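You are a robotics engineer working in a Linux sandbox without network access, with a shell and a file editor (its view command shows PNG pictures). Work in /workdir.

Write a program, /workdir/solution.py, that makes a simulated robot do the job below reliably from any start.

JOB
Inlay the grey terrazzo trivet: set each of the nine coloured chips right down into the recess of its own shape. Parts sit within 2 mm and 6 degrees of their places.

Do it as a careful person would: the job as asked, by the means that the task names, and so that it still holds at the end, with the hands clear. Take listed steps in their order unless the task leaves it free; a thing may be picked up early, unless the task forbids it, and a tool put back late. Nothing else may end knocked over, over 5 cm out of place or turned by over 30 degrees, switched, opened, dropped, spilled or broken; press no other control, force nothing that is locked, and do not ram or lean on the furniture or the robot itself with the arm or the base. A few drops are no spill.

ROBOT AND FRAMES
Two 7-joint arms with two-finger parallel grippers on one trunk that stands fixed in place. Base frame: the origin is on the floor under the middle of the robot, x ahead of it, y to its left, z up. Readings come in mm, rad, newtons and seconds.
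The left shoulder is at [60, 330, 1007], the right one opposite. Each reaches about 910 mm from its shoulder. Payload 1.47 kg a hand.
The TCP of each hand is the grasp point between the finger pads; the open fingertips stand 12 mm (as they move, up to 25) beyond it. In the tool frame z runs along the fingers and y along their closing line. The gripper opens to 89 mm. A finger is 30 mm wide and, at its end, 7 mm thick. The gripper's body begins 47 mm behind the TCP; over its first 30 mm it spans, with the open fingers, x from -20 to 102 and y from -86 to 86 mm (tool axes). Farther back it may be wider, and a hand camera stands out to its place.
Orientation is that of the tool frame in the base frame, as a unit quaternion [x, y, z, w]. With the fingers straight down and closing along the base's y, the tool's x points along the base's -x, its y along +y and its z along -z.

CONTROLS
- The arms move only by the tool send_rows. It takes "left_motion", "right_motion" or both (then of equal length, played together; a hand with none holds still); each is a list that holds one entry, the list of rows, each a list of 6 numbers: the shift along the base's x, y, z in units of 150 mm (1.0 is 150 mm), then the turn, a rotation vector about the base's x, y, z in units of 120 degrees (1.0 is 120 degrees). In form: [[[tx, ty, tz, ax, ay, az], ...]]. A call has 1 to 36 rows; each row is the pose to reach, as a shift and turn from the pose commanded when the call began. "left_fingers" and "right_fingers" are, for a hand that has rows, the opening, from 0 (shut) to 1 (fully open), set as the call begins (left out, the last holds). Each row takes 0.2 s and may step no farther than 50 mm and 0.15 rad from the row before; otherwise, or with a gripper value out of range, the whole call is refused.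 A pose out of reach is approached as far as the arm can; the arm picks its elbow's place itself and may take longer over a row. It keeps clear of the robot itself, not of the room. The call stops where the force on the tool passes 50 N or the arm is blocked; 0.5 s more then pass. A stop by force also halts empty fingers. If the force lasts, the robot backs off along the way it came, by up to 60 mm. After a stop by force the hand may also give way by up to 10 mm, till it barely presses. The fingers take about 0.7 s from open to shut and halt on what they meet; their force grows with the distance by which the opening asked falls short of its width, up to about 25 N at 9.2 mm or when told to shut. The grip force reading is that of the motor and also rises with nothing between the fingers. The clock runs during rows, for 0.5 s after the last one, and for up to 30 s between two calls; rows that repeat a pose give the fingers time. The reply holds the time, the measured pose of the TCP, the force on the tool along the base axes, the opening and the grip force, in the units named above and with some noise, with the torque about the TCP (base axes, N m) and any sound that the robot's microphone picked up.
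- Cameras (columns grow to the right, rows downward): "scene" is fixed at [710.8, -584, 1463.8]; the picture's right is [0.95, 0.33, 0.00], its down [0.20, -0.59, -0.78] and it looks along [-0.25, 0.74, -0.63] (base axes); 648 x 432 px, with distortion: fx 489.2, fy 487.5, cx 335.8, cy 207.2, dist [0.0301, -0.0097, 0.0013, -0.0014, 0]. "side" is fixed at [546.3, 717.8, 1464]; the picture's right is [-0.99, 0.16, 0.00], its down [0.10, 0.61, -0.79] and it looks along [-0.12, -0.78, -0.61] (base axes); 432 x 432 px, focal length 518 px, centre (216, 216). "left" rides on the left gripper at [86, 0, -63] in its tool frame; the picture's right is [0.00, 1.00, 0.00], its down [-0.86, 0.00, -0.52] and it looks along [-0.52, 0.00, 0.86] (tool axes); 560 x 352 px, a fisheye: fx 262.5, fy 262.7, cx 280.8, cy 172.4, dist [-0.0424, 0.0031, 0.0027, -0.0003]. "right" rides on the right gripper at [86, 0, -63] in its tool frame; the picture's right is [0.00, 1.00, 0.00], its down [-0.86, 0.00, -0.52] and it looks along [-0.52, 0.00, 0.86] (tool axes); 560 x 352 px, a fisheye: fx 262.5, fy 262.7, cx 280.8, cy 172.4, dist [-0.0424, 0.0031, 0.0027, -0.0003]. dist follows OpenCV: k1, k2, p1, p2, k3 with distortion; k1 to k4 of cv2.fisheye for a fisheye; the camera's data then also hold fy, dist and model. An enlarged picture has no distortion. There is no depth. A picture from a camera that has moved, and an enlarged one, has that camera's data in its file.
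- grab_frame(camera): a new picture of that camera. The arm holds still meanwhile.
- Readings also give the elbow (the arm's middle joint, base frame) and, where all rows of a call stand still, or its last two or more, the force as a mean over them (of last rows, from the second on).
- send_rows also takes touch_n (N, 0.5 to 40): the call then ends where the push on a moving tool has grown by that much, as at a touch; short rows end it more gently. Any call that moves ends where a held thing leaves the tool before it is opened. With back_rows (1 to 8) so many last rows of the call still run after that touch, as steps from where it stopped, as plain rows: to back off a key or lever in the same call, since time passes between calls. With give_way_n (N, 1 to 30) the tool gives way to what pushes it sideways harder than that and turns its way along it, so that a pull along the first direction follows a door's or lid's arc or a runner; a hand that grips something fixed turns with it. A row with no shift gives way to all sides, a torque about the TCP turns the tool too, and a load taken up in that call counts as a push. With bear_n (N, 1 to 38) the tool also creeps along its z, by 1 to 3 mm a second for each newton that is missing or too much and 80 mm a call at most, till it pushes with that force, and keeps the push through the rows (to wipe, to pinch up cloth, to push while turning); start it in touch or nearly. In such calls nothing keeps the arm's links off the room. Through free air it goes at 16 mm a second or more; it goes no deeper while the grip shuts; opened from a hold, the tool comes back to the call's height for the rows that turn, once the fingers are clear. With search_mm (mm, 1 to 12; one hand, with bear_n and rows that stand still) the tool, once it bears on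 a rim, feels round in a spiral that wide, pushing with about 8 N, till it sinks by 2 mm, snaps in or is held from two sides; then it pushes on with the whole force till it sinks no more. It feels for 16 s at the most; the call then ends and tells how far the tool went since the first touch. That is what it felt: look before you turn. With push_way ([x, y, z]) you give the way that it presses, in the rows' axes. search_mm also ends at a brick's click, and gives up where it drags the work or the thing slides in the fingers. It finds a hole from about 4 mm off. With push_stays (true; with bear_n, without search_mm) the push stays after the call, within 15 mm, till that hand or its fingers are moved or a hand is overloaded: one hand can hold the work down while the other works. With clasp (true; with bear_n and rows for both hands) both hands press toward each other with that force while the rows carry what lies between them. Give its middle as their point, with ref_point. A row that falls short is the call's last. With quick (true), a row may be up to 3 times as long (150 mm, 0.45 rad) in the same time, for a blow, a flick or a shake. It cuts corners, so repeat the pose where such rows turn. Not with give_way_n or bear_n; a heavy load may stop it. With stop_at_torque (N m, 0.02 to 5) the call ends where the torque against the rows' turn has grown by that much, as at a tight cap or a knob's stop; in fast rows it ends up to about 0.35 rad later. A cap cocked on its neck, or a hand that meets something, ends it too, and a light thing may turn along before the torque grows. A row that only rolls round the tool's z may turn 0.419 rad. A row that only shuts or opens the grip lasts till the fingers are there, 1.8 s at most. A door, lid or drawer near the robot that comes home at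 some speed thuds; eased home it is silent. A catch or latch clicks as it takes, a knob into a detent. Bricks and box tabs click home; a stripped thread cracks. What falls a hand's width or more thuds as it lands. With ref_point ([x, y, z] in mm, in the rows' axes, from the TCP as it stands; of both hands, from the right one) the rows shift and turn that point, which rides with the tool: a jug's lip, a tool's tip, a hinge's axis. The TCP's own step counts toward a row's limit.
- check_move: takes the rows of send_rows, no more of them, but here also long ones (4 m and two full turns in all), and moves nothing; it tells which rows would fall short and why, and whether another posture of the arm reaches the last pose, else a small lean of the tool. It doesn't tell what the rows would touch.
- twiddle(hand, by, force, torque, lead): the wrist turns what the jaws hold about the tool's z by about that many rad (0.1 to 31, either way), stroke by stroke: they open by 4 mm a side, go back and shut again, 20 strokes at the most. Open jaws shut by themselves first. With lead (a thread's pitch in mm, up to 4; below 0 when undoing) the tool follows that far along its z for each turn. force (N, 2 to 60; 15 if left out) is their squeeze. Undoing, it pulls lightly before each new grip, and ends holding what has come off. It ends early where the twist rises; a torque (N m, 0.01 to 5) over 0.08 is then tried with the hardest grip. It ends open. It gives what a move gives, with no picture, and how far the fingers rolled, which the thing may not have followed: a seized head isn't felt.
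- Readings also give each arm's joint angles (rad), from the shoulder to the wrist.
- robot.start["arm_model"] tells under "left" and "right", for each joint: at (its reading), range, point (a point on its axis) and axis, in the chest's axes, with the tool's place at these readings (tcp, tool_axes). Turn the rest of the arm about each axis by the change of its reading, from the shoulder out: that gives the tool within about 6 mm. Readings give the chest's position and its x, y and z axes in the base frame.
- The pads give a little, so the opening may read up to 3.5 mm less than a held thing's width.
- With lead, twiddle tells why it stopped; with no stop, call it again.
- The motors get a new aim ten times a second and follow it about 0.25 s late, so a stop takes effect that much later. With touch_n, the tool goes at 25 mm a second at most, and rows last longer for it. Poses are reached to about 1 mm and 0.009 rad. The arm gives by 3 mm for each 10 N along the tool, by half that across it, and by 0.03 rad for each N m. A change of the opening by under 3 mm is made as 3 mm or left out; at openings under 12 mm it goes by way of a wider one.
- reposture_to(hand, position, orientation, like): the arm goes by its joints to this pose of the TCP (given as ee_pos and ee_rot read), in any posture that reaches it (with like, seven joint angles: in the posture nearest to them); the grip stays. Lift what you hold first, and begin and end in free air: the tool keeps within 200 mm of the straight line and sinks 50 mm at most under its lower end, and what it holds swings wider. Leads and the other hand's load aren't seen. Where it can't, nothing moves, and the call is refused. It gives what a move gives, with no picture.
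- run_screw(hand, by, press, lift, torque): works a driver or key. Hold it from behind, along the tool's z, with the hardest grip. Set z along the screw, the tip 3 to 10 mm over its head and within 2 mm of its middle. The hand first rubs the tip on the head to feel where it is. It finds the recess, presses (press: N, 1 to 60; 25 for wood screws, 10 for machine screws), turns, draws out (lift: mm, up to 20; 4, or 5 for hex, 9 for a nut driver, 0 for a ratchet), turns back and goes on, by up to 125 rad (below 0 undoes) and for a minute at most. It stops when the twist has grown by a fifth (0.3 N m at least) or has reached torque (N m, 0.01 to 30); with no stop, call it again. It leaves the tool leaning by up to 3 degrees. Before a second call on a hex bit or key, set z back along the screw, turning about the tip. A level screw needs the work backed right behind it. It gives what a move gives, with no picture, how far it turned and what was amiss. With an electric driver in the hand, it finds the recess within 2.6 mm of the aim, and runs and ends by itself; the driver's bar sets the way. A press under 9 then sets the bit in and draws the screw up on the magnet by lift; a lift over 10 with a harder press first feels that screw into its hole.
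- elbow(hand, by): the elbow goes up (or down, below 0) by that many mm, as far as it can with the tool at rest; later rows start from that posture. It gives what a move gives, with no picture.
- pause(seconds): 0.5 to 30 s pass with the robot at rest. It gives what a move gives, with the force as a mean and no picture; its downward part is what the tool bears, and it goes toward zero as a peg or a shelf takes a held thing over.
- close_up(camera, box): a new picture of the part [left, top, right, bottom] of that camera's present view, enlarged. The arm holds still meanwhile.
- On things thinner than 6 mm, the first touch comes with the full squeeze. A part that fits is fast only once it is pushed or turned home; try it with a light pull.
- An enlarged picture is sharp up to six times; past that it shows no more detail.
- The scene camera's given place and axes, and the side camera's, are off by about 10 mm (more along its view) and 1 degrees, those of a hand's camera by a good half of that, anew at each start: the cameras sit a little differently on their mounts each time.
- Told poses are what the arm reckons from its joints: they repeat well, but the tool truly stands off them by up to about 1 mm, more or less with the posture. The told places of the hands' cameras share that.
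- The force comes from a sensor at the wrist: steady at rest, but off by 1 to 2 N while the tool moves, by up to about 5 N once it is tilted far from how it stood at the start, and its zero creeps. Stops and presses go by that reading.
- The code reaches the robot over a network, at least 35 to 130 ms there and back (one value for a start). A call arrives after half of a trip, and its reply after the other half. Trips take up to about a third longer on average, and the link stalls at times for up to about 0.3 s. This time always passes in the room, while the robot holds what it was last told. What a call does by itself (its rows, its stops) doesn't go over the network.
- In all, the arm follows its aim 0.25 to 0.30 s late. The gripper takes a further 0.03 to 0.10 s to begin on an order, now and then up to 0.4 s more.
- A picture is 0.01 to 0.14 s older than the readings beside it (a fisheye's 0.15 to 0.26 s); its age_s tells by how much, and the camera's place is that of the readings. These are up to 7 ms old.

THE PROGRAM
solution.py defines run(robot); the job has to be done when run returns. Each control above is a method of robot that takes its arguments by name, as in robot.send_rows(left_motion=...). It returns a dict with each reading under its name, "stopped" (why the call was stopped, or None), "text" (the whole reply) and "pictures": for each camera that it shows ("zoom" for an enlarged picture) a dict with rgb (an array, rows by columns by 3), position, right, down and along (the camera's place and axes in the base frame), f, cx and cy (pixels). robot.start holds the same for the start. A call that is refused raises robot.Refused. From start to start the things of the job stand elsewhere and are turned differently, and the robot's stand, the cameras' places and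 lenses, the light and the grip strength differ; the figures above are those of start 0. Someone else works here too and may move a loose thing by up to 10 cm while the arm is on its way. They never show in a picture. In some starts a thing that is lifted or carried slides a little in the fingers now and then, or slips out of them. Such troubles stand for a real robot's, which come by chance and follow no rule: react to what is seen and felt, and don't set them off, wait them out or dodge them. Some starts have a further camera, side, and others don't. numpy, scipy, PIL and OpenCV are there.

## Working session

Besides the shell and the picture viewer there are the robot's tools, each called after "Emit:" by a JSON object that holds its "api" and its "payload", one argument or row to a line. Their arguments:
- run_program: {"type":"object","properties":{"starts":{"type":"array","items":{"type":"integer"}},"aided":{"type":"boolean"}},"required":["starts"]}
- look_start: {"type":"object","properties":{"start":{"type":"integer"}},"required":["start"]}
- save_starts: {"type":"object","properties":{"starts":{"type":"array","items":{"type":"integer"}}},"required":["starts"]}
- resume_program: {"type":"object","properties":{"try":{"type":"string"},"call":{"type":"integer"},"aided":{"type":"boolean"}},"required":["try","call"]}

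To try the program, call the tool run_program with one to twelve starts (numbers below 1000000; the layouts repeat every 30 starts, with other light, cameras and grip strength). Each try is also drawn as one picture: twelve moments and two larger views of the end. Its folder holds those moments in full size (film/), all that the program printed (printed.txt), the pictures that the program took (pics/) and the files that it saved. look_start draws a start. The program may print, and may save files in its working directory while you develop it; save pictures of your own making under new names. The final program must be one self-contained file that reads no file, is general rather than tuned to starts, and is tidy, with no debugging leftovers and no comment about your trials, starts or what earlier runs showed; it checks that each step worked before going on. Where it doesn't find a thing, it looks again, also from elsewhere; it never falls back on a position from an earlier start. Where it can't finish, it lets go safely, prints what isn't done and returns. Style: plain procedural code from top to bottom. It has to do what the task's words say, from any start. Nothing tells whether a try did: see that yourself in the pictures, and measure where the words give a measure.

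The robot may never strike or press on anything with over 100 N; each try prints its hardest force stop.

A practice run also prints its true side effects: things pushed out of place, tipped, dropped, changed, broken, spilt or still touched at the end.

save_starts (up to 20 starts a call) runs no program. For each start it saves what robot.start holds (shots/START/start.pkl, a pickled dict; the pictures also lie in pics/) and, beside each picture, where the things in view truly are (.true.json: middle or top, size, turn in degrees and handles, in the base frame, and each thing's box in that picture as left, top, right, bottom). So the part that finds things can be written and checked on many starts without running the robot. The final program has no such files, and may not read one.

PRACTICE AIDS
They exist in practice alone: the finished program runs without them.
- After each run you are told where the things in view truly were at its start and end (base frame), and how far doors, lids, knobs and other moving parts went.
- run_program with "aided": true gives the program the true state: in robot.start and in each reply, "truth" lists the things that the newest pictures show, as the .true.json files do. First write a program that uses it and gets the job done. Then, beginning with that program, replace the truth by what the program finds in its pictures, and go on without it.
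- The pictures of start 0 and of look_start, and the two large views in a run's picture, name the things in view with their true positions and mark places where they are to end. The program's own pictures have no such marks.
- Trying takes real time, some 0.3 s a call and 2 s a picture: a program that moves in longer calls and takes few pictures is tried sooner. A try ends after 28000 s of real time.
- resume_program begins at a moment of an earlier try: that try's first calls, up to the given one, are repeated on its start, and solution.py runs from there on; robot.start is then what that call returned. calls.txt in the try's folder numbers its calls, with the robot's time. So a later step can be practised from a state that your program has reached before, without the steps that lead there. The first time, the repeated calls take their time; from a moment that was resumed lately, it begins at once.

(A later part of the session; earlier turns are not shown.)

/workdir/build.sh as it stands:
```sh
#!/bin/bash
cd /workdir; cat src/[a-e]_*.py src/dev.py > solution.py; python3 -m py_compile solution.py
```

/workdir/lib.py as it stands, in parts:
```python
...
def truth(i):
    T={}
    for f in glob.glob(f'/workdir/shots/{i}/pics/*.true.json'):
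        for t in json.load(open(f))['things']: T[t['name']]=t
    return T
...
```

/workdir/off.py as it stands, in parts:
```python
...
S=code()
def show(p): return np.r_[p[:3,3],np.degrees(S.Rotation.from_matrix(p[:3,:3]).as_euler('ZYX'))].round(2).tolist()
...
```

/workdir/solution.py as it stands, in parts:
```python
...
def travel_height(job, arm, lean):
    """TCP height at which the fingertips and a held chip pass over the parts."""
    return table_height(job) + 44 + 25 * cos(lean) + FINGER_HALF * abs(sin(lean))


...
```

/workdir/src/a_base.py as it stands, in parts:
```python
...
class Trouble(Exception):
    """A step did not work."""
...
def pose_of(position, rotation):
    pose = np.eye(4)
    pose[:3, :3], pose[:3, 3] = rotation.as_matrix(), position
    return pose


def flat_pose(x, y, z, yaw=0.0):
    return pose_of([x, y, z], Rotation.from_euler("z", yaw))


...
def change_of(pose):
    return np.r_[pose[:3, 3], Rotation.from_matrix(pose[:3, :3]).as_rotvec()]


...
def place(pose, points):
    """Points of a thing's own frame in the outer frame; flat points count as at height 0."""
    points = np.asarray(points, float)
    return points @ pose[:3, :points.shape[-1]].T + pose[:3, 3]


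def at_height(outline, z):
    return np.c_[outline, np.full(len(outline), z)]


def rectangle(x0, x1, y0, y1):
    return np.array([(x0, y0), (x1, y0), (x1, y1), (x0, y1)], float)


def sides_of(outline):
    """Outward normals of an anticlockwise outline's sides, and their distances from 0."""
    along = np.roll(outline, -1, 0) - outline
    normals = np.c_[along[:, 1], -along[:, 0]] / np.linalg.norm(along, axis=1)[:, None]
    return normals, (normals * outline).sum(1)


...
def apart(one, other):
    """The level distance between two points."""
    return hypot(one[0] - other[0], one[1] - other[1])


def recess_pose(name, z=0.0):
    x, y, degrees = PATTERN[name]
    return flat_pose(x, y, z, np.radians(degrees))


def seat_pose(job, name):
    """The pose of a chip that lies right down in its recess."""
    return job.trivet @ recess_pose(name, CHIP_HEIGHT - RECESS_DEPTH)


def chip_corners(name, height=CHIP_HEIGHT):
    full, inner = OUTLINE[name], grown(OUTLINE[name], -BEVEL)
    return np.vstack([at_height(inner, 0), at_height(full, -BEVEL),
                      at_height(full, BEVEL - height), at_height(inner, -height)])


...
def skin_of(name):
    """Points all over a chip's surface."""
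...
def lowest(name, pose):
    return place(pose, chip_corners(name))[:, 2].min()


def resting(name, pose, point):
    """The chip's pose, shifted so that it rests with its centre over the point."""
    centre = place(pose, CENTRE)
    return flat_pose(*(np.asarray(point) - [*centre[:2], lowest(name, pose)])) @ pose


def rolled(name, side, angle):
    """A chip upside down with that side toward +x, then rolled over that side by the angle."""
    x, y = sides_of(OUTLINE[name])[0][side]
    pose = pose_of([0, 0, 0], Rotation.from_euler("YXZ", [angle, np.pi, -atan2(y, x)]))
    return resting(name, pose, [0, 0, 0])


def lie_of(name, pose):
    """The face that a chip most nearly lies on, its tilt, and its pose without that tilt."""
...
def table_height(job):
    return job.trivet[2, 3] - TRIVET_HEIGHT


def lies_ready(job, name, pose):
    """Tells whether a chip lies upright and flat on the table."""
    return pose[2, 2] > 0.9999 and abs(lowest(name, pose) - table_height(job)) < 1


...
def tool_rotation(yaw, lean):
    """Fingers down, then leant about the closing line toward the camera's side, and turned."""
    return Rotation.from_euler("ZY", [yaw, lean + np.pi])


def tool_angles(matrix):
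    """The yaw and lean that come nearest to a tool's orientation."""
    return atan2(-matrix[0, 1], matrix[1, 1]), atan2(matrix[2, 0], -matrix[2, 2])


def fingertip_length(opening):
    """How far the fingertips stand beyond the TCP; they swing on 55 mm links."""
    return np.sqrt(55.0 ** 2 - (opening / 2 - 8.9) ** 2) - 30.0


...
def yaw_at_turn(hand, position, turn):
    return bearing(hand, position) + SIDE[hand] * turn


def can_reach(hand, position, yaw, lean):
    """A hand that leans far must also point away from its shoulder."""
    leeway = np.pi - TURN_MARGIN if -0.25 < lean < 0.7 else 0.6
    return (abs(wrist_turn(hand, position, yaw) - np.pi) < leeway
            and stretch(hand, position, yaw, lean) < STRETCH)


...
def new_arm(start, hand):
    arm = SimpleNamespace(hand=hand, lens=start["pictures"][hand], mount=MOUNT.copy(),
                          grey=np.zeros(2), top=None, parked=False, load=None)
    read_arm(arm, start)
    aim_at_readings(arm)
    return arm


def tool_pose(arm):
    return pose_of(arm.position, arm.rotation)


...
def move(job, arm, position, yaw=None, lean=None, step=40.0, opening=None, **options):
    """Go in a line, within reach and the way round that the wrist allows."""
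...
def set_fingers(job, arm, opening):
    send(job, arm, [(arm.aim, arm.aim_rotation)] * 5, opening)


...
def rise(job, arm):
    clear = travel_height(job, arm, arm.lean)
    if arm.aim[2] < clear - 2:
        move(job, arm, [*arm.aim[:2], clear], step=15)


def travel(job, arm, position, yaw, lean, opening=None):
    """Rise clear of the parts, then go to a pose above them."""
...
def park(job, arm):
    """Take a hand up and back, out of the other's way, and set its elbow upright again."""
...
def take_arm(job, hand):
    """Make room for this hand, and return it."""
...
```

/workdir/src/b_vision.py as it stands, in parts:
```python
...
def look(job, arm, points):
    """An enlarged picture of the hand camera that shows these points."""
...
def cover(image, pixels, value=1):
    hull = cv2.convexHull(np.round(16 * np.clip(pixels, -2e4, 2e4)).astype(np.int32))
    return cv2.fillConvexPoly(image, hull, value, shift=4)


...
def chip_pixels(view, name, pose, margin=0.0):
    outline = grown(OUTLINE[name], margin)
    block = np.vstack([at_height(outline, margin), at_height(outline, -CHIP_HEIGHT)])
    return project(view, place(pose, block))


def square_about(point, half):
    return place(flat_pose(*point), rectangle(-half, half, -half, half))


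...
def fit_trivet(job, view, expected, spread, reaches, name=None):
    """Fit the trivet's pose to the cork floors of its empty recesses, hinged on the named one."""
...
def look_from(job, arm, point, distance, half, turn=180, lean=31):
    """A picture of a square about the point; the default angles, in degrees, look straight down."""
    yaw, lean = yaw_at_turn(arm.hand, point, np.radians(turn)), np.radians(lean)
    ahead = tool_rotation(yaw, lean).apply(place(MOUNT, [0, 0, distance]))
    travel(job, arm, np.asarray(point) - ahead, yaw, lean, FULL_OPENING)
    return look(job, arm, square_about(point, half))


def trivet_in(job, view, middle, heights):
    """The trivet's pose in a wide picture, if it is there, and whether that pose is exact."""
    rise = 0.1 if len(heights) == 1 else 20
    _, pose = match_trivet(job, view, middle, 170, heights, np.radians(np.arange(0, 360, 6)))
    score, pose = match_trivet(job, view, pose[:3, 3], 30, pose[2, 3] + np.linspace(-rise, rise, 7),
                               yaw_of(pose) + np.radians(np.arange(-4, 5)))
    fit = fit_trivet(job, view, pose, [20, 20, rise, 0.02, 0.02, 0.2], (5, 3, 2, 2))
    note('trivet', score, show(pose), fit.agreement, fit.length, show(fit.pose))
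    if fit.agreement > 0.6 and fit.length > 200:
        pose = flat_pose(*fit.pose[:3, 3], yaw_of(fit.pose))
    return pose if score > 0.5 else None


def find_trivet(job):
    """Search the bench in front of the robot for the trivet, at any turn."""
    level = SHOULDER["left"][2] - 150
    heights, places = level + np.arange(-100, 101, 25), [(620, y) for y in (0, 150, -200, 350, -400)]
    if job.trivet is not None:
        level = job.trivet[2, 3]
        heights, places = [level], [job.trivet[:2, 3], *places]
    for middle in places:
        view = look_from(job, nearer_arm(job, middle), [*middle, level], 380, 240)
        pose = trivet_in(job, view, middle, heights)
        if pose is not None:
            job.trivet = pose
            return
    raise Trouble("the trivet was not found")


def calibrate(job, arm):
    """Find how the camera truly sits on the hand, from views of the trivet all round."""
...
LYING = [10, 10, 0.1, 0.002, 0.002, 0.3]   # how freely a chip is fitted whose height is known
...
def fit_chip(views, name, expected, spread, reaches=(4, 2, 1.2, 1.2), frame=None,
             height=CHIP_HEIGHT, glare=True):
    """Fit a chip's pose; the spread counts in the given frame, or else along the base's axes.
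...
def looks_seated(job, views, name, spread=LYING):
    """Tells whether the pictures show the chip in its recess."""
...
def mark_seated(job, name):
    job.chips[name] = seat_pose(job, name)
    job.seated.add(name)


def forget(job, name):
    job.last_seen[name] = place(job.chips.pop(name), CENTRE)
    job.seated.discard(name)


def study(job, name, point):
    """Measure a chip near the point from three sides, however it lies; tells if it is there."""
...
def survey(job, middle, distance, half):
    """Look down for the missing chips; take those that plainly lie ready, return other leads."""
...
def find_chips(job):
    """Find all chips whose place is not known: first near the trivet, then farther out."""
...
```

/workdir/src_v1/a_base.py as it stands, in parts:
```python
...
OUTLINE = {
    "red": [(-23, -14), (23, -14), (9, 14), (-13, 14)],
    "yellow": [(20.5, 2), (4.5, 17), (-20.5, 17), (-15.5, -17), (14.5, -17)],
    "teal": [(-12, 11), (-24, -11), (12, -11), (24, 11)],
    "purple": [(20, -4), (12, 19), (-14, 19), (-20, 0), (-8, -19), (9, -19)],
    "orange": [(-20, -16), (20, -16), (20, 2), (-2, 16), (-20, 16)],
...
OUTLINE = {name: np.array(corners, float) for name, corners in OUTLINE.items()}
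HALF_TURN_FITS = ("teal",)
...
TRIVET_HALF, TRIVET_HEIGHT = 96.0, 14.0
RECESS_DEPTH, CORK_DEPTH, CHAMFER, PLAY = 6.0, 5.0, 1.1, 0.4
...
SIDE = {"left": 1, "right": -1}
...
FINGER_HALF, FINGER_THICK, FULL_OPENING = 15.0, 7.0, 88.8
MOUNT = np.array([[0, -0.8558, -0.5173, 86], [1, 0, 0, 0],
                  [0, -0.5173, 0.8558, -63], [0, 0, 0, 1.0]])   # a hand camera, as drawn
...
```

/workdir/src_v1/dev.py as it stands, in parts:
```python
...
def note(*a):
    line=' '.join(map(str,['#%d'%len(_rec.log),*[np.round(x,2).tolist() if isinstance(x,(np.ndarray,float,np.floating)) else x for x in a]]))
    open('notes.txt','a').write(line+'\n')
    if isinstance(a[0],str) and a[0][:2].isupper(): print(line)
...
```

```bash
cd /workdir; python3 - <<'E'
s=open('src/b_vision.py').read()
def rep(a,b):
    global s
    assert s.count(a)==1,(s.count(a),a)
    s=s.replace(a,b)
rep('''    """The trivet's pose in a wide picture, if it is there, and whether that pose is exact."""''','''    """The trivet's pose in a wide picture, or None."""''')
rep('''        if pose is not None:
            job.trivet = pose
            return
''','''        if pose is None:
            continue
        # A pose known from close by is the better one, unless the trivet has been moved.
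        corners = rectangle(-65, 65, -65, 65)
        if job.trivet is None or abs(place(pose, corners) - place(job.trivet, corners)).max() > 3.5:
            job.trivet = pose
        return
''')
open('src/b_vision.py','w').write(s)
E
cat > src/c_plan.py <<'E'


# ---------------------------------------------------------------- choosing grips

GRIP_DEPTH = 9.0                    # the fingertips' lowest corner under a chip's top
LEANS = np.radians([0, 8, -6, 15, -12, 21, 26, 31, 36])
ROLL_FROM, ROLL_TO = np.radians([-16, 63])   # the farthest leans that clear the table
RELAY_COST = 24                     # costs count in degrees of lean


def grips_at(tips, width, cost, lean):
    """A grip for each hand, from the fingertips' pose in the chip's frame."""
    tool = tips @ flat_pose(0, 0, -fingertip_length(width))
    return [SimpleNamespace(hand=hand, tips=tips, tool=tool, width=width,
                            cost=cost + np.degrees(max(lean, -1.5 * lean))) for hand in SIDE]


def tips_pose(middle, floor, lean):
    """Leaning fingertips whose middle lies at this x and whose lowest corner at this height."""
    return pose_of([middle, 0, floor + FINGER_HALF * abs(sin(lean))], tool_rotation(0, lean))


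def pinches_of(name):
    """Pinches with one pad on a side, the other on a side or corner: frame, width and cost."""
    outline = OUTLINE[name]
    for normal in sides_of(outline)[0]:
        along = np.array([normal[1], -normal[0]])
        depth, across = outline @ normal, outline @ along
        near, far = across[depth > depth.max() - 0.2], across[depth < depth.min() + 0.2]
        low, high = max(near.min(), far.min()), min(near.max(), far.max())
        centre = (low + high) / 2
        if len(far) == 2:
            centre, cost = np.clip(centre / 2, low + 3, high - 3), 0.3 * max(17 - high + low, 0)
        elif low - high < 6:
            squarely = near.min() + 4 < centre < near.max() - 4
            cost = (12 if squarely else 36 + low - high) + 0.5 * abs(centre)
        else:
            continue
        middle = centre * along + (depth.max() + depth.min()) / 2 * normal
        for flip in (0, np.pi)[:3 - len(far)]:
            yield flat_pose(*middle, 0, atan2(along[1], along[0]) + flip), np.ptp(depth), cost


@cache
def upright_grips(name):
    """The grips that hold an upright chip squarely enough to set it in."""
    return [grip for (frame, width, cost), lean in product(pinches_of(name), LEANS)
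            for grip in grips_at(frame @ tips_pose(-17 * sin(lean), -GRIP_DEPTH, lean),
                                 width, cost, lean)]


def rough_grips_at(name, tips, cost, lean):
    """Grips on whatever part of the chip lies between the pads, costed by how well they hold."""
    points = place(np.linalg.inv(tips), skin_of(name))
    between = points[(abs(points[:, 0]) < FINGER_HALF) & (points[:, 2] < 0)]
    if len(between) < 100:
        return []
    low, high = between[:, 1].min(), between[:, 1].max()
    one, other = (between[abs(between[:, 1] - y) < 0.7][:, ::2] for y in (low, high))
    gaps = np.maximum(one.min(0) - other.max(0), other.min(0) - one.max(0))
    skew = np.degrees(np.linalg.norm(np.maximum(gaps + 2, 0)) / (high - low))
    bite = -max(one[:, 1].min(), other[:, 1].min())
    centre = place(np.linalg.inv(tips), CENTRE)
    cost += 1.5 * skew + 4 * max(9 - bite, 0) + 0.5 * abs(centre[0]) + 0.3 * (high - low)
    return grips_at(tips @ flat_pose(0, (low + high) / 2, 0), high - low, cost, lean)


def rough_grips(name, pose):
    """Grips from above for a chip that lies anyhow."""
    centre, top = place(pose, CENTRE), place(pose, chip_corners(name))[:, 2].max()
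    ways = np.vstack([at_height(sides_of(OUTLINE[name])[0], 0), [0, 0, 1]]) @ pose[:3, :3].T
    grips = []
    for way, flip, lean, depth, shift in product(
            ways[abs(ways[:, 2]) < 0.72], (-0.5, 0.5), LEANS[[0, 3, 7]],
            (4.5, 7, 10, 14, 19), (0, -7, 7)):
        frame = flat_pose(*centre[:2], 0, atan2(way[1], way[0]) + flip * np.pi)
        tips = frame @ tips_pose(shift - 17 * sin(lean), top - depth, lean)
        grips += rough_grips_at(name, np.linalg.inv(pose) @ tips, 40 * abs(way[2]), lean)
    return grips


@cache
def rolling_grips(name, face):
    """Grips to roll an upside-down chip onto a side, or one on its side upright.

    The pads end just before the face that will come down.
    """
    outline, grips = OUTLINE[name], []
    sides, angle, lean = range(len(outline)), 0, ROLL_FROM
    if face != UPSIDE_DOWN:
        sides, angle, lean = [face - FIRST_SIDE], np.pi / 2, 0
    for side, floor in product(sides, (3, 7, 12)):
        pose = rolled(name, side, angle)
        back = place(pose, chip_corners(name))[:, 0].max()
        tips = tips_pose(back - 1 - FINGER_HALF * cos(lean), floor, lean)
        length = np.linalg.norm(outline[side] - outline[(side + 1) % len(outline)])
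        grips += rough_grips_at(name, np.linalg.inv(pose) @ tips, 2 * max(26 - length, 0), lean)
    return grips


def obstacles(job, name, point):
    """Points on the other parts that stand about this point."""
    ticks = np.linspace(-TRIVET_HALF, TRIVET_HALF, 65)
    parts = [place(pose, skin_of(other)) for other, pose in job.chips.items()
             if other != name and apart(pose[:2, 3], point) < 130]
    points = np.vstack([place(job.trivet, np.dstack(np.meshgrid(ticks, ticks)).reshape(-1, 2)),
                        *parts])
    return points[np.linalg.norm(points[:, :2] - point[:2], axis=1) < 100]


def fingers_fit(job, grip, pose, near, gap):
    """Tells whether both fingers, with this gap between them and the chip, clear all else."""
    tips = pose @ grip.tips
    floor = tips[2, 3] - FINGER_HALF * abs(tips[2, 0])
    x, y, z = place(np.linalg.inv(tips), near[near[:, 2] > floor - 1]).T
    outer = grip.width / 2 + gap + FINGER_THICK + 3 + np.clip(-1.2 * (z + 16), 0, 45)
    hit = (abs(x) < FINGER_HALF + 3) & (abs(y) < outer) & (z < 1.5)
    return floor > table_height(job) + 2 and not hit.any()


def usable(job, name, pose, grips):
    """Those of the grips that can be made and left with the chip at this pose."""
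    near = obstacles(job, name, pose[:3, 3])
    for grip in grips:
        tool = pose @ grip.tool
        if (can_reach(grip.hand, tool[:3, 3] + [0, 0, 25], *tool_angles(tool))
                and fingers_fit(job, grip, pose, near, 3.5)):
            yield grip


def ranked(job, name, grips):
    """Copies of the grips, the best first; those like one that has failed cost more."""
    failed = [grip.tips[:3, 1] for of, grip in job.failed if of == name]
    grips = [SimpleNamespace(**vars(grip)) for grip in grips]
    for grip in grips:
        grip.cost += 30 * sum(way @ grip.tips[:3, 1] > 0.95 for way in failed)
    return sorted(grips, key=lambda grip: grip.cost)


def free_spots(job, name):
    """Points of the table with room for this chip, each with its cost."""
    return [(np.r_[spot, table_height(job)], cost) for spot, cost in job.spots
            if np.linalg.norm(obstacles(job, name, spot)[:, :2] - spot, axis=1).min(initial=99) > 33]


def finishing_steps(job, name, face):
    """The steps, best first, that set an upright chip in, or roll a tumbled one onward."""
    steps = []
    if face == UPRIGHT:
        seat = seat_pose(job, name)
        if any(apart(pose[:2, 3], seat[:2, 3]) < 52 for other, pose in job.chips.items()
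               if other != name and other not in job.seated):
            return []
        for turn in (0, np.pi) if name in HALF_TURN_FITS else (0,):
            target = seat @ flat_pose(0, 0, 0, turn)
            steps += [SimpleNamespace(name=name, grip=grip, target=target, home=True, cost=grip.cost)
                      for grip in usable(job, name, target, ranked(job, name, upright_grips(name)))]
    else:
        spots = sorted(free_spots(job, name), key=lambda spot: spot[1])
        for grip, (spot, cost) in product(ranked(job, name, rolling_grips(name, face)), spots[:12]):
            tool = pose_of(spot, tool_rotation(yaw_at_turn(grip.hand, spot, np.pi), ROLL_TO))
            target = resting(name, tool @ np.linalg.inv(grip.tool), spot)
            if spot[1] * SIDE[grip.hand] > 0 and any(usable(job, name, target, [grip])):
                steps.append(SimpleNamespace(name=name, grip=grip, target=target, home=False,
                                             cost=grip.cost / 3 + cost))
    return sorted(steps, key=lambda step: step.cost)


def first_possible(job, name, pose, steps):
    """The first of the steps whose grip can be made with the chip at this pose."""
    grip = next(usable(job, name, pose, [step.grip for step in steps]), None)
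    return next((step for step in steps if step.grip is grip), None)


def plan_chip(job, name, relay):
    """The cheapest next step for a chip: a finishing one or, as a relay, one to a free spot."""
    pose = job.chips[name]
    face, tilt, level = lie_of(name, pose)
    flat, finishes = tilt < 0.01, finishing_steps(job, name, face)
    # The hand lies low and far out when it grips to roll, so that is done at a free spot only.
    at_spot = any(apart(place(pose, CENTRE), spot) < 8 for spot, _ in job.spots)
    direct = flat and (face != UPSIDE_DOWN or at_spot) and first_possible(job, name, pose, finishes)
    steps = [direct] if direct else []
    if relay and not (direct and (direct.cost <= RELAY_COST or at_spot)):
        square = upright_grips(name) if flat and face == UPRIGHT else []
        fetches = (list(usable(job, name, pose, ranked(job, name, square)))
                   or list(usable(job, name, pose, ranked(job, name, rough_grips(name, pose)))))
        spots = sorted(free_spots(job, name), key=lambda spot: spot[1]) if fetches else []
        for (spot, cost), yaw in product(spots[:12], np.radians(np.arange(0, 360, 15))):
            target, settled = (resting(name, flat_pose(0, 0, 0, yaw) @ at, spot) for at in (pose, level))
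            first = next(usable(job, name, target, fetches[:60]), None)
            second = first and first_possible(job, name, settled, finishes)
            if second or (first and lowest(name, pose) > table_height(job) + 1 or first and not flat):
                cost_after = second.cost if second else 100
                steps.append(SimpleNamespace(
                    name=name, grip=first, target=target, home=False,
                    cost=RELAY_COST + 0.4 * first.cost + cost_after + cost
                    + apart(pose[:2, 3], spot) / 60))
    return min(steps, key=lambda step: step.cost, default=None)


def next_step(job):
    """Chips that lie astray come first, then those that go straight in, then the rest."""
    loose = [name for name in job.chips if name not in job.seated]
    astray = [name for name in loose if not lies_ready(job, name, job.chips[name])]
    for names, relay in ((astray, True), (loose, False), (loose, True)):
        steps = [step for step in (plan_chip(job, name, relay) for name in names)
                 if step and (relay or step.cost <= RELAY_COST)]
        if steps:
            return min(steps, key=lambda step: step.cost + RELAY_COST * (step.grip.hand != job.hand))
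    return None


def note_spots(job):
    """The table is bare between the chips on either side of the trivet; the middle is safest."""
    for side in SIDE.values():
        points = np.array([place(pose, CENTRE)[:2] for pose in job.chips.values()
                           if (pose[1, 3] - job.trivet[1, 3]) * side > 0]).reshape(-1, 2)
        for point, share in product(points, (0.1, 0.5, 0.9)):
            spot = points.mean(0) + share * (point - points.mean(0))
            if all(apart(spot, other) > 18 for other, _ in job.spots):
                job.spots.append((spot, apart(spot, points.mean(0)) / 10))
E
cat > src/d_work.py <<'E'


# ---------------------------------------------------------------- handling a chip

def tool_for(pose, held):
    """TCP position, yaw and lean that put a chip, held like this, at the pose."""
    yaw, lean = tool_angles(pose @ np.linalg.inv(held))
    return place(pose, 2 * CENTRE) - tool_rotation(yaw, lean).apply(place(held, 2 * CENTRE)), yaw, lean


def lower(job, arm, pose, held, height, step, touch):
    """Bring the chip's place in the hand toward a height over the pose, till something is felt.

    The arm's present miss is allowed for.  Gives the height that was reached.
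    """
    position, yaw, lean = tool_for(pose, held)
    miss = (place(tool_pose(arm) @ held, CENTRE)
            - place(pose_of(arm.aim, arm.aim_rotation) @ held, CENTRE))
    ended = move(job, arm, position + [0, 0, height] - miss, yaw, lean, step, touch_n=touch)
    note('  lower', height, ended, show(np.linalg.inv(pose) @ tool_pose(arm) @ held), arm.push)
    return (place(tool_pose(arm) @ held, CENTRE) - place(pose, CENTRE))[2]


def pick(job, arm, name, grip):
    """Look at the chip from just above, grip it, and measure how it lies in the fingers."""
    pose, held = job.chips[name], np.linalg.inv(grip.tool)
    near = obstacles(job, name, pose[:3, 3])
    gap = 6 if fingers_fit(job, grip, pose, near, 6) else 3.5
    travel(job, arm, *tool_for(pose, held), opening=grip.width + 2 * gap)
    view = look(job, arm, square_about(place(pose, CENTRE), 45))
    fit = fit_chip([view], name, pose, LYING)
    note(' hover', show(np.linalg.inv(pose) @ fit.pose), fit.agreement, fit.length)
    if fit.agreement < (0.7 if lies_ready(job, name, pose) else 0.5):
        raise Trouble(f"the {name} chip is not where it was")
    job.chips[name] = pose = fit.pose
    lower(job, arm, pose, held, 14, 5, 5)
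    if not any(lower(job, arm, pose, held, 0, 2.5, 4) < 2 for _ in range(2)):
        raise Trouble(f"the fingers met something beside the {name} chip")
    set_fingers(job, arm, grip.width - 7)
    view = look(job, arm, square_about(place(pose, CENTRE), 45))
    # The pads centre the chip and turn it square; along them it lies where the picture shows it.
    tips = view.tool @ held @ grip.tips
    jaws = flat_pose(*tips[:3, 3], tool_angles(tips)[0])
    pinched = view.tool @ held
    pinched = flat_pose(*pinched[:2, 3], pose[2, 3], tool_angles(tips)[0]
                        - tool_angles(pose @ grip.tips)[0]) @ flat_pose(*-pose[:3, 3]) @ pose
    fit = fit_chip([view], name, pinched, [3, 0.12, 0.05, 0.001, 0.001, 0.005], (3, 2, 1.2, 1.2), jaws)
    note(' grip', arm.opening - grip.width, show(np.linalg.inv(pose) @ fit.pose), fit.agreement, fit.length, fit.swell)
    square = abs(arm.opening - grip.width) < 1.5 and fit.agreement > 0.5
    if not square and (lies_ready(job, name, pose) or not -5.5 < arm.opening - grip.width < 5):
        raise Trouble(f"the {name} chip does not lie right in the fingers")
    arm.load = SimpleNamespace(name=name, source=pose, width=grip.width,
                               pose=np.linalg.inv(view.tool) @ (fit.pose if square else pinched))
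    forget(job, name)


def release(job, arm, room):
    """Open the fingers by this much more, and lift them clear."""
    arm.load = None
    set_fingers(job, arm, arm.opening + room)
    rise(job, arm)


def find_recess(job, arm, target):
    """Hold the chip beside its recess and measure both; gives the pose to bring it to."""
    load = arm.load
    position, yaw, lean = tool_for(target, load.pose)
    travel(job, arm, position + 38 * np.array([cos(yaw), sin(yaw), 0]), yaw, lean)
    view = look(job, arm, np.vstack([square_about(place(target, 2 * CENTRE), 40),
                                     place(tool_pose(arm) @ load.pose, 1.2 * chip_corners(load.name))]))
    expected = view.tool @ load.pose
    fit = fit_chip([view], load.name, expected, [0.05, 0.05, 3, 0.001, 0.001, 0.001], (5, 3, 2, 1.2, 1.2))
    note(' held', arm.opening - load.width, show(np.linalg.inv(expected) @ fit.pose), fit.agreement, fit.length, fit.swell)
    if fit.agreement > 0.7 and expected[2, 3] - fit.pose[2, 3] > 0.9:   # it has slid down
        load.pose = np.linalg.inv(view.tool) @ fit.pose
    cover(view.hidden, chip_pixels(view, load.name, view.tool @ load.pose, 1.5))
    fit = fit_trivet(job, view, job.trivet, [3, 3, 0.1, 0.001, 0.001, 0.01], (4, 2.5, 1.5, 1.2, 1.2),
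                     load.name)
    note(' recess', show(np.linalg.inv(job.trivet @ recess_pose(load.name)) @ fit.pose @ recess_pose(load.name)), fit.agreement, fit.length, fit.swell)
    if fit.agreement < 0.6 or fit.length < 40:
        raise Trouble(f"the {load.name} chip's recess is not where it was")
    return fit.pose @ np.linalg.inv(job.trivet) @ target


def press_home(job, arm, seat):
    """Lower the chip into its recess with a light push; gives how far it stays over the floor."""
    travel(job, arm, *tool_for(seat, arm.load.pose))
    rest = arm.push
    for goal, step, touch in ((13, 5, 5), (8, 2, 4), (-2, 1, 8), (-2, 1, 8), (-2, 1, 8)):
        height = lower(job, arm, seat, arm.load.pose, goal, step, touch)
        if height < 1.2 or arm.push - rest > 10:
            break
    return height


def set_in(job, arm, name, target):
    for _ in range(2):
        height = press_home(job, arm, find_recess(job, arm, target))
        if height < RECESS_DEPTH - 2:
            break
    if height > RECESS_DEPTH + 2:
        raise Trouble(f"something lies in the way of the {name} chip")
    job.chips[name] = target
    release(job, arm, 7)
    view = look(job, arm, square_about(place(target, CENTRE), 45))
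    forget(job, name)
    if height < 1.5 and looks_seated(job, [view], name):
        mark_seated(job, name)
    elif not study(job, name, target[:3, 3]) or name not in job.seated:
        raise Trouble(f"the {name} chip did not go in")


def set_down(job, arm, target):
    """Lower the chip till it touches, and let it go."""
    load = arm.load
    travel(job, arm, *tool_for(target, load.pose))
    rest = arm.push
    for goal, step, touch in ((9, 5, 5), (-3, 1, 3), (-3, 1, 3), (-8, 1, 3)):
        height = lower(job, arm, target, load.pose, goal, step, touch)
        if height < 1 and goal > -8 and lies_ready(job, load.name, target) or arm.push - rest > 2.5:
            break
    job.chips[load.name] = target
    across = place(load.pose, chip_corners(load.name))[:, 1]
    release(job, arm, 2 * abs(across).max() - arm.opening + 7)


def do_step(job, step):
    """Pick a chip up and set it in or down, and make sure where it has got to."""
    name, arm = step.name, job.arms[step.grip.hand]
    level = arm.top - job.trivet[2, 3]
    take_arm(job, arm.hand)
    target = flat_pose(0, 0, level) @ step.target
    note(name, arm.hand, step.home, step.cost, np.degrees(tool_angles(job.chips[name] @ step.grip.tool)), show(target))
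    pick(job, arm, name, step.grip)
    if step.home:
        set_in(job, arm, name, target)
        return
    set_down(job, arm, target)
    if not lies_ready(job, name, target) or name in job.doubted:
        forget(job, name)
        if not study(job, name, job.last_seen[name]):
            raise Trouble(f"the {name} chip is not where it was put")


def let_go(job):
    """Put back what a hand still holds, and lift the fingers clear."""
    arm = job.arms[job.hand]
    with suppress(Trouble):
        if arm.load:
            set_down(job, arm, arm.load.source)
    if not arm.load and not arm.parked and job.trivet is not None:
        release(job, arm, 10)


# ---------------------------------------------------------------- the job

def prepare(job):
    """Find the trivet, calibrate both cameras on it, and find the chips."""
    for arm in job.arms.values():
        park(job, arm)
    find_trivet(job)
    for hand in ("right", "left"):
        for _ in range(3):
            if calibrate(job, take_arm(job, hand)):
                break
            find_trivet(job)
        else:
            raise Trouble(f"the {hand} camera could not be calibrated")
        note('cal', change_of(np.linalg.inv(MOUNT) @ job.arms[hand].mount), show(job.trivet))
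        survey(job, job.trivet[:3, 3] + [20, 215 * SIDE[hand], 0], 330, 150)
    find_chips(job)
    note_spots(job)


def take_stock(job):
    """Look anew at the trivet, at the chips in it, and at all others."""
    find_trivet(job)
    view = look_from(job, job.arms[job.hand], job.trivet[:3, 3], 270, 105)
    seated = set(job.seated)
    for name in list(job.chips):
        forget(job, name)
    for name in sorted(seated):
        if looks_seated(job, [view], name):
            mark_seated(job, name)
    for name in sorted(seated - job.seated):
        study(job, name, seat_pose(job, name)[:3, 3])
    find_chips(job)


def inlay(job):
    """Take step after step, till a fresh look at everything shows no more to do."""
    fresh = False
    for _ in range(70):
        step = None
        try:
            step = next_step(job)
            if step is None and fresh:
                return
            fresh = False
            if step is not None:
                do_step(job, step)
                continue
        except Trouble as trouble:
            print(f"Looking again: {trouble}.")
            job.doubted.add(step.name)
            if "slipped" not in str(trouble):
                job.failed.append((step.name, step.grip))
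            let_go(job)
        take_stock(job)
        fresh = True


def run(robot):
    job = SimpleNamespace(
        robot=robot, arms={hand: new_arm(robot.start, hand) for hand in SIDE}, hand="right",
        trivet=None, chips={}, seated=set(), last_seen={}, doubted=set(), failed=[], spots=[])
    try:
        prepare(job)
        inlay(job)
    except (Trouble, robot.Refused) as trouble:
        print(f"Giving up: {trouble}.")
        let_go(job)
    for arm in job.arms.values():
        park(job, arm)
    left = [name for name in OUTLINE if name not in job.seated]
    print("Not set in: " + ", ".join(left) + "." if left else "All nine chips are set in.")
E
cat > t2.py <<'E'
from off import *
import time,sys
rng=np.random.default_rng(0)
def mk(st,k=0):
    T=truth(st); t=T['grey terrazzo trivet']
    job=NS(trivet=S.flat_pose(*t['centre'][:2],864,np.radians(t['yaw']+90)),seated=set(),chips={},failed=[],spots=[],hand='left')
    for n in S.OUTLINE:
        c=T[n+' chip']; job.chips[n]=S.flat_pose(*c['centre'][:2],866,np.radians(c['yaw'])+(k>=20)*rng.uniform(0,6.3))
    S.note_spots(job)
    return job
def sim(job,drop=0):
    out=[]
    while len(job.seated)<9 and len(out)<50:
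        s=S.next_step(job)
        if not s: out.append('FAIL '+str([(n,show(job.chips[n])) for n in set(job.chips)-job.seated])); break
        face=S.lie_of(s.name,job.chips[s.name])[0]
        lean=round(np.degrees(S.tool_angles(job.chips[s.name]@s.grip.tool)[1]))
        src=job.chips[s.name]
        job.chips[s.name]=S.resting(s.name,S.lie_of(s.name,s.target)[2],[*S.place(s.target,S.CENTRE)[:2],850]) if not s.home else s.target
        job.hand=s.grip.hand
        c=s.grip.cost-max(lean,-1.5*lean)
        if rng.random()<drop:
            for _ in range(50):
                p=src[:3,3]+rng.random()*(s.target[:3,3]-src[:3,3])+rng.normal(0,15,3); p[2]=850
                if abs(S.place(np.linalg.inv(job.trivet),p)[:2]).max()<125: p[2]=864
                if any(S.apart(q[:2,3],p)<48 for n,q in job.chips.items() if n!=s.name): continue
                st=S.rolled(s.name,rng.integers(len(S.OUTLINE[s.name])),rng.choice([0,np.pi/2,np.pi,np.pi-.3]))
                job.chips[s.name]=S.resting(s.name,S.flat_pose(0,0,0,rng.uniform(0,7))@st,p); out.append(f'DROP-{s.name[:3]}'); break
            else: job.chips[s.name]=src
            continue
        if s.home: job.seated.add(s.name)
        out.append(f"{'' if s.home else 'R%d>%d-'%(face,S.lie_of(s.name,s.target)[0])}{s.name[:3]}:{s.grip.hand[0]}{lean}{'V%d'%c if c>30 else 'v' if c>10 else ''}")
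    return ' '.join(out)
if __name__=='__main__':
  for k in range(int(sys.argv[1]),int(sys.argv[2])):
    t0=time.time(); o=sim(mk(k%20,k),float(sys.argv[3]))
    print(k,o,round(time.time()-t0,1),flush=True)
E
./build.sh; python3 t2.py 0 20 0
```

```text
0 red:l0 yel:l0 pin:l0 tea:l8 gre:l0v ora:r0 bla:r0 pur:r8 blu:r0v 0.3
1 gre:l0 pin:l0 red:l8 blu:l8 tea:l15 yel:l8v bla:r0 ora:r21 pur:r15v 0.5
2 pin:l0 red:l8 yel:l8v pur:r0 ora:r0 gre:r0 blu:r0 bla:r0 tea:r21 0.3
3 red:l0 yel:l0 pin:l0 tea:l8 pur:r0 ora:r0 gre:r0 blu:r0 bla:r0 0.3
4 pin:l0 red:r0 yel:r0 pur:r0 ora:r0 gre:r0 blu:r0 bla:r0 tea:r15 0.3
5 gre:l0 pin:l0 red:l8 yel:l-6 tea:l15 blu:r0 bla:r0 pur:r15 ora:r15 0.3
6 red:l0 yel:l0 gre:l0 pin:l0 tea:l8 bla:r0 blu:r8 ora:r15 pur:r15v 0.3
7 red:l0 yel:l0 gre:l0 blu:l0 bla:l0 pin:l0 tea:l8 ora:r0 pur:r15 0.3
8 red:l0 gre:l0 blu:l0 pin:l0 yel:l8 tea:l15 bla:r0 pur:r21v ora:l26 0.8
9 yel:l0 pin:l0 red:l8 tea:l8 pur:r0 ora:r0 gre:r0 blu:r0 bla:r0 0.3
10 red:l0 yel:l0 gre:l0 bla:l0 pin:l0 tea:l8 ora:r0 blu:r0v pur:r8v 0.3
11 pin:l8 red:l15 pur:r0 gre:r0 blu:r0 ora:r8 tea:r26 R0>0-bla:r21V38 bla:r0 yel:l31 0.8
12 pin:l0 gre:l8 red:l15 yel:l21 tea:l21 blu:r0 pur:r8 R0>0-bla:r0 bla:r0 R0>0-ora:r8 ora:r0 1.1
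13 pin:l0 yel:l8 tea:l15 pur:r0 ora:r0 gre:r0 blu:r0 bla:r0 red:r8 0.3
14 pin:l0 pur:r0 ora:r0 blu:r0 gre:r8 tea:r15 bla:r0V38 R0>0-red:r0 red:l15 yel:l26 1.4
15 pin:l0 gre:l8 tea:l15 yel:l8v red:l21 blu:r0 bla:r0 ora:r8 pur:r8v 0.3
16 pin:l0 red:l8 tea:l21 gre:l8v blu:r0 bla:r0 pur:r8 R0>0-ora:r8 ora:r0 R0>0-yel:l0 yel:l15 1.0
17 pin:l0 blu:r0 bla:r0 pur:r15 gre:r15 ora:r26 tea:r31 yel:r36 red:l15v 1.5
18 red:l0 yel:l0 tea:l0 blu:l0 pin:l0 gre:l0v bla:r0 ora:r15 R0>0-pur:r0 pur:l0 0.6
19 pin:l0 pur:r0 ora:r0 gre:r0 blu:r0 tea:r15 bla:r21 red:r8v yel:l26 0.3
```

```bash
cd /workdir; sed -i 's/if relay and not (direct and (direct.cost <= RELAY_COST or at_spot)):/if relay and not (direct and direct.cost <= RELAY_COST):/' src/c_plan.py; python3 t2.py 10 40 0.3; python3 - <<'E'
from off import *
for n in S.OUTLINE:
    print(n,'up',[round(g.cost) for g in S.rolling_grips(n,1)[::6]],'side',[min([round(g.cost) for g in S.rolling_grips(n,2+i)]+[999]) for i in range(len(S.OUTLINE[n]))])
E
```

```text
10 red:l0 yel:l0 DROP-gre DROP-gre gre:r0 ora:r0 blu:r0v pur:r8v bla:l0 pin:l0 tea:l8 0.6
11 pin:l8 red:l15 pur:r0 gre:r0 blu:r0 DROP-ora DROP-ora R1>1-ora:r0 DROP-ora R1>1-ora:r0 DROP-ora R2>0-ora:r0v ora:r0 tea:r26 R0>0-bla:r21V38 bla:r0 yel:l31 3.8
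12 pin:l0 DROP-gre R0>0-gre:l0v gre:l8 DROP-red DROP-red R1>1-red:l0 R1>4-red:l-16v DROP-red DROP-red red:l8 yel:l21 DROP-tea R4>0-tea:l0V97 tea:l21 DROP-blu DROP-blu R1>1-blu:r0 R1>5-blu:r-16v R5>0-blu:r0v blu:r0 pur:r8 DROP-bla DROP-bla R0>0-bla:r0v DROP-bla R5>5-bla:r0 R5>0-bla:r0V39 DROP-bla R0>0-bla:r0 bla:r0 R0>0-ora:r8 ora:r0 4.5
13 DROP-pin DROP-pin DROP-pin R0>0-pin:l0v pin:l0 yel:l8 tea:l15 pur:r0 DROP-ora R0>0-ora:l0 ora:l0 DROP-gre R0>0-gre:r0v gre:r0 DROP-blu R1>1-blu:l0 R1>5-blu:l-16v R5>0-blu:l0v DROP-blu R3>0-blu:r0V72 blu:r0 DROP-bla bla:l0 DROP-red DROP-red red:l0 3.0
14 pin:l0 DROP-pur DROP-pur R0>0-pur:r0v pur:r0 ora:r0 blu:r0 gre:r8 tea:r15 R0>0-bla:r0 bla:r0 DROP-red DROP-red R0>0-red:r0v red:l15 yel:l26 3.0
15 DROP-pin DROP-pin pin:l0 gre:l8 DROP-tea R0>0-tea:l0V32 tea:l15 yel:l8v red:l21 DROP-blu R5>0-blu:r0v blu:r0 DROP-bla R1>1-bla:r0 R1>6-bla:r-16v DROP-bla R0>0-bla:r0v DROP-bla R5>0-bla:r0V39 bla:r0 ora:r8 pur:r8v 1.9
16 pin:l0 red:l8 DROP-tea R3>0-tea:r0V77 blu:r0 bla:r0 tea:r8 pur:r8 gre:l8v R0>0-yel:l0 DROP-yel R1>1-yel:l0v R1>2-yel:l-16v R2>0-yel:l0V30 yel:l15 R0>0-ora:r8 ora:r0 1.9
17 pin:l0 blu:r0 bla:r0 pur:r15 gre:r15 DROP-ora R6>6-ora:r31V44 DROP-ora ora:r0 tea:r31 DROP-yel DROP-yel R1>1-yel:l0v R1>2-yel:l-16v R2>0-yel:l0V30 red:l15v yel:l31v 5.1
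18 red:l0 yel:l0 tea:l0 blu:l0 pin:l0 gre:l0v bla:r0 ora:r15 R0>0-pur:r0 DROP-pur DROP-pur DROP-pur R1>1-pur:r0v DROP-pur DROP-pur R7>0-pur:r0V43 DROP-pur DROP-pur DROP-pur R4>0-pur:l0V40 pur:l0v 2.2
19 pin:l0 DROP-pur DROP-pur DROP-pur R0>0-pur:r0v pur:r0 ora:r0 DROP-gre R0>0-gre:r0V30 gre:r0 blu:r0 tea:r15 bla:r21 red:r8v yel:l26 1.2
20 red:l0 yel:l0 gre:l0 pin:l0 tea:l8 ora:r0 blu:r0 bla:r0 pur:r-6 0.3
21 gre:l0 DROP-pin DROP-pin DROP-pin R1>1-pin:l0v DROP-pin R1>1-pin:l0v DROP-pin R0>0-pin:l0V31 DROP-pin DROP-pin pin:l0 yel:l8 DROP-blu R1>1-blu:l0 R1>5-blu:l-16v R5>0-blu:l0v blu:l0 red:l0v tea:l15 pur:l21 bla:r0 ora:r8 2.1
22 pin:l0 DROP-red red:l8 yel:l15 pur:r0 ora:r0 gre:r0 blu:r0 bla:r0 DROP-tea R0>0-tea:r15v tea:r0 0.6
23 DROP-red R2>0-red:r0V44 pur:r0 ora:r0 DROP-gre DROP-gre gre:l0 DROP-yel R6>0-yel:l0V44 yel:l0 pin:l0 red:l8 tea:l8 blu:r0 DROP-bla R0>0-bla:r0v bla:r0 0.8
24 DROP-pin DROP-pin R5>0-pin:l0V70 pin:l0 DROP-red DROP-red R0>0-red:l0v red:r0 DROP-yel pur:r0 ora:r0 DROP-gre DROP-gre R0>0-gre:l0V30 DROP-gre DROP-gre DROP-gre R5>0-gre:l0V85 gre:r0 blu:r0 yel:r0v tea:r21 R0>0-bla:r0 bla:r0 3.5
25 DROP-pin R1>1-pin:l0v red:l8 R1>1-pin:l15v R1>6-pin:r-16v R6>0-pin:r0V36 blu:r0 DROP-bla DROP-bla DROP-bla R0>0-bla:r0v bla:r0 pin:r0 pur:r15 yel:l8 gre:l0v tea:l15 R0>0-ora:r15 DROP-ora R6>0-ora:r0v DROP-ora R0>0-ora:r0v DROP-ora DROP-ora R3>3-ora:r0 R3>0-ora:r0v ora:r0 3.1
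26 DROP-red red:l0 yel:l0 DROP-gre DROP-gre R0>0-gre:l0v DROP-gre gre:l0 DROP-pin DROP-pin pin:l0 tea:l8 bla:r0 DROP-blu R1>1-blu:r0 R1>5-blu:r-16v R5>0-blu:r0v blu:l15 pur:l26 R0>0-ora:r15 ora:r8 2.6
27 red:l0 yel:l0 DROP-gre DROP-gre DROP-gre R1>1-gre:r0 R1>7-gre:r-16v DROP-gre DROP-gre R2>2-gre:r0 R2>0-gre:r0V81 ora:r0 gre:r0 DROP-blu R4>0-blu:l0V45 blu:l0 bla:l0 DROP-pin R2>0-pin:l0V64 pin:l0 tea:l8 pur:r15 3.6
28 DROP-red R5>5-red:l0 gre:l0 DROP-red red:l0 blu:l0 DROP-pin pin:l0 yel:l8 tea:l15 bla:r0 R0>0-pur:r0 pur:l0 DROP-ora DROP-ora DROP-ora DROP-ora R0>0-ora:l0V39 ora:l0 3.1
29 yel:l0 pin:l0 red:l8 tea:l8 bla:l21 DROP-pur pur:r0 ora:r0 DROP-gre R0>0-gre:r0V31 DROP-gre DROP-gre R6>0-gre:l0V100 gre:l0 blu:r0 1.2
30 DROP-red R1>1-red:r0 DROP-red DROP-red DROP-ora DROP-ora R1>1-ora:r0 R1>6-ora:r-16v R6>0-ora:r0v ora:r0 blu:r0 pur:r15 red:l0 yel:l0 gre:l0 bla:l0 DROP-pin R0>0-pin:l0V31 pin:l0 tea:l8 1.6
31 red:l21 pin:l8v pur:r0 gre:r0 DROP-blu blu:l0 DROP-ora R5>0-ora:r0V31 DROP-ora R1>1-ora:r0 DROP-ora R3>0-ora:r0v DROP-ora DROP-ora R0>0-ora:r0v ora:r0 bla:r21 DROP-tea R5>5-tea:l31 R5>0-tea:r0V64 DROP-tea tea:r15 DROP-yel yel:l31 3.0
32 pin:l0 gre:l8 yel:l21 tea:l21 blu:r0 DROP-bla DROP-bla DROP-bla bla:l0 pur:r8 DROP-ora R0>0-ora:r15v ora:r0 R0>0-red:r0 DROP-red R0>0-red:r0 DROP-red DROP-red R5>0-red:r0V57 red:r21v 2.2
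33 gre:l0 pin:l0 DROP-red R1>1-red:r0 R1>4-red:r-16v R4>4-red:r0 R4>0-red:r0v pur:r0 ora:r0 DROP-blu R1>1-blu:r0 R1>5-blu:r-16v DROP-blu blu:r0 DROP-bla R1>1-bla:r0 R1>6-bla:r-16v R6>0-bla:r0v DROP-bla R1>1-bla:r0 DROP-bla DROP-bla R0>0-bla:r0v bla:r0 DROP-red red:r8 yel:l8 tea:l15 3.2
34 pin:l0 gre:l8 DROP-pur R3>0-pur:l0v pur:l0 DROP-blu R1>1-blu:l0 R1>5-blu:l-16v R5>0-blu:l0v blu:l0 bla:r0 ora:r8 DROP-red DROP-red R0>0-red:r0v DROP-red R4>4-red:r0 R4>0-red:r0v DROP-red R0>0-red:l15V32 red:l15 yel:l26 DROP-tea tea:r0 4.5
35 pin:l0 DROP-gre R2>0-gre:l0V94 gre:l8 yel:l15 DROP-tea R0>0-tea:l0V32 DROP-tea R0>0-tea:l15V35 DROP-tea tea:l15 DROP-blu R2>0-blu:r0v blu:r0 pur:r8 R0>0-bla:r0 bla:r0 R0>0-ora:r8 DROP-ora DROP-ora R1>1-ora:r0v DROP-ora R6>0-ora:r0v DROP-ora R6>0-ora:r0v DROP-ora ora:r0 R0>0-red:l8 DROP-red R0>0-red:l0v red:l0 3.5
36 pin:l0 gre:l8 DROP-red R2>2-red:l0 R2>0-red:l0V44 DROP-red red:l8 tea:l21 bla:r0 pur:r8 ora:r8 DROP-blu R0>0-blu:r0 blu:r0 DROP-yel R0>0-yel:l31v DROP-yel R5>0-yel:r0V41 yel:r8 1.4
37 pin:l0 blu:r0 bla:r0 DROP-pur R0>0-pur:r0v DROP-pur DROP-pur DROP-pur pur:r15 ora:r21 R0>0-gre:r21 gre:r0 red:l15v DROP-yel R1>1-yel:l15v DROP-yel DROP-yel DROP-yel tea:l36 R0>0-yel:l0 yel:r15 5.1
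38 red:l0 DROP-yel yel:l0 tea:l0 blu:l0 pin:l0 bla:l8 gre:l0v R0>0-pur:r0 pur:l0 DROP-ora R0>0-ora:l0v ora:l0 1.3
39 DROP-pin DROP-pin DROP-pin R1>1-pin:l0v R1>6-pin:l-16v R6>0-pin:l0V36 pin:l0 DROP-pur DROP-pur DROP-pur DROP-pur R0>0-pur:r0V30 DROP-pur R1>1-pur:r0v R1>3-pur:r-16v R3>3-pur:r0 R3>0-pur:r0v DROP-pur DROP-pur DROP-pur R0>0-pur:r0v pur:r0 ora:r0 blu:r0 gre:r8 yel:r15 DROP-tea R1>1-tea:l0 R1>3-tea:l-16V60 R3>0-tea:l0V64 tea:r15 DROP-red R0>0-red:r0v red:r8v R0>0-bla:r8V38 bla:r0 4.6
red up [54, 106, 47, 87] side [45, 72, 27, 57]
yellow up [47, 70, 92, 53, 60] side [31, 35, 60, 42, 45]
teal up [136, 90, 136, 90] side [98, 65, 98, 65]
purple up [53, 39, 57, 46, 58, 62] side [37, 23, 40, 26, 41, 43]
orange up [36, 52, 58, 52, 36] side [16, 30, 40, 32, 14]
green up [98, 79, 53, 104, 112, 49] side [82, 57, 35, 86, 100, 26]
blue up [37, 100, 55, 36] side [18, 73, 46, 13]
pink up [81, 87, 66, 81, 49] side [64, 56, 47, 70, 36]
black up [70, 60, 117, 69, 50] side [60, 40, 90, 40, 28]
```

```bash
cd /workdir; cat > src/dev.py <<'E'


import pickle as _pickle, time as _time, sys as _sys, copy as _copy
CHAOS=0
class _Rec:
    def __init__(s,robot): s._r=robot; s.start=robot.start; s.Refused=robot.Refused; s.log=[]
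    def __getattr__(s,n):
        def f(**k):
            try: r=getattr(s._r,n)(**k)
            except s.Refused as e: note('REFUSED',n,e); raise
            s.log.append((n,k,r))
            if n=='reposture_to': note('reposture',k['hand'],np.array(r[k['hand']+'_joint angles']))
            if r.get('stopped') and 'changed by as much' not in r['stopped'] or 'sound' in r['text'] or 'out of reach' in r['text']: note('STOP',r.get('stopped'),[l[:200] for l in r['text'].split('\n') if 'sound' in l or 'reach' in l])
            return r
        return f
_looks=[]
_look=look
_step=None
def look(job,arm,points):
    v=_look(job,arm,points)
    a={k:_copy.deepcopy(x) for k,x in vars(arm).items() if k!='lens'}
    _looks.append(dict(call=len(job.robot.log),arm=a,points=np.array(points),trivet=_copy.deepcopy(job.trivet),seated=set(job.seated),chips=_copy.deepcopy(job.chips),step=_step,by=[_sys._getframe(i).f_code.co_name for i in (1,2,3)],name=_studying))
    return v
_do_step=do_step
def do_step(job,step):
    global _step; _step=step
    return _do_step(job,step)
_study=study; _studying=None
def study(job,name,point):
    global _studying; _studying=name
    try: return _study(job,name,point)
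    finally: _studying=None
_set_in=set_in; _dropped=set()
def set_in(job,arm,name,target):
    if CHAOS and name not in _dropped and len(_dropped)<CHAOS:
        _dropped.add(name); rng=np.random.default_rng(int(job.trivet[0,3]*10)+len(_dropped))
        spots=[s for s,c in sorted(free_spots(job,name),key=lambda s:s[1]) if s[1]*SIDE[arm.hand]>0 and s[0]>job.trivet[0,3]-25]
        p=spots[0] if spots and rng.random()<.5 else place(job.trivet,[rng.uniform(-10,50),SIDE[arm.hand]*rng.uniform(0,105)])
        lean=rng.uniform(.5,1.15); h=rng.uniform(0,25); note('CHAOS',name,p,np.degrees(lean),h)
        travel(job,arm,[*p[:2],travel_height(job,arm,lean)+h],yaw_at_turn(arm.hand,p,np.pi+rng.uniform(-.5,.5)),lean)
        w=arm.opening; set_fingers(job,arm,w+25); set_fingers(job,arm,w-7)
    return _set_in(job,arm,name,target)
def note(*a):
    line=' '.join(map(str,['#%d'%len(_rec.log),*[np.round(x,2).tolist() if isinstance(x,(np.ndarray,float,np.floating)) else x for x in a]]))
    open('notes.txt','a').write(line+'\n')
    if isinstance(a[0],str) and a[0][:2].isupper(): _print(line)
_print=print
def print(*a): _print('#%d'%len(_rec.log),*a); open('notes.txt','a').write('#%d PRINT %s\n'%(len(_rec.log),a[0]))
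def show(p):
    return np.r_[p[:3,3],np.degrees(Rotation.from_matrix(p[:3,:3]).as_euler('ZYX'))]
_run=run
def run(robot):
    global _rec
    _rec=_Rec(robot)
    t=_time.time()
    try: _run(_rec)
    finally:
        _print('calls',len(_rec.log),'cpu',round(_time.process_time()),'wall',round(_time.time()-t),'clock',[r for _,_,r in _rec.log if 'clock' in r][-1]['clock'])
        _pickle.dump((robot.start,_rec.log,_looks),open('log.pkl','wb'))
E
./build.sh; df -h /workdir | tail -1; du -sh runs; python3 -m pyflakes solution.py 2>&1 | head
```

```text
/dev/vda        252G  2.6G   79G   4% /
1.2G	runs
python3.13: No module named pyflakes
```

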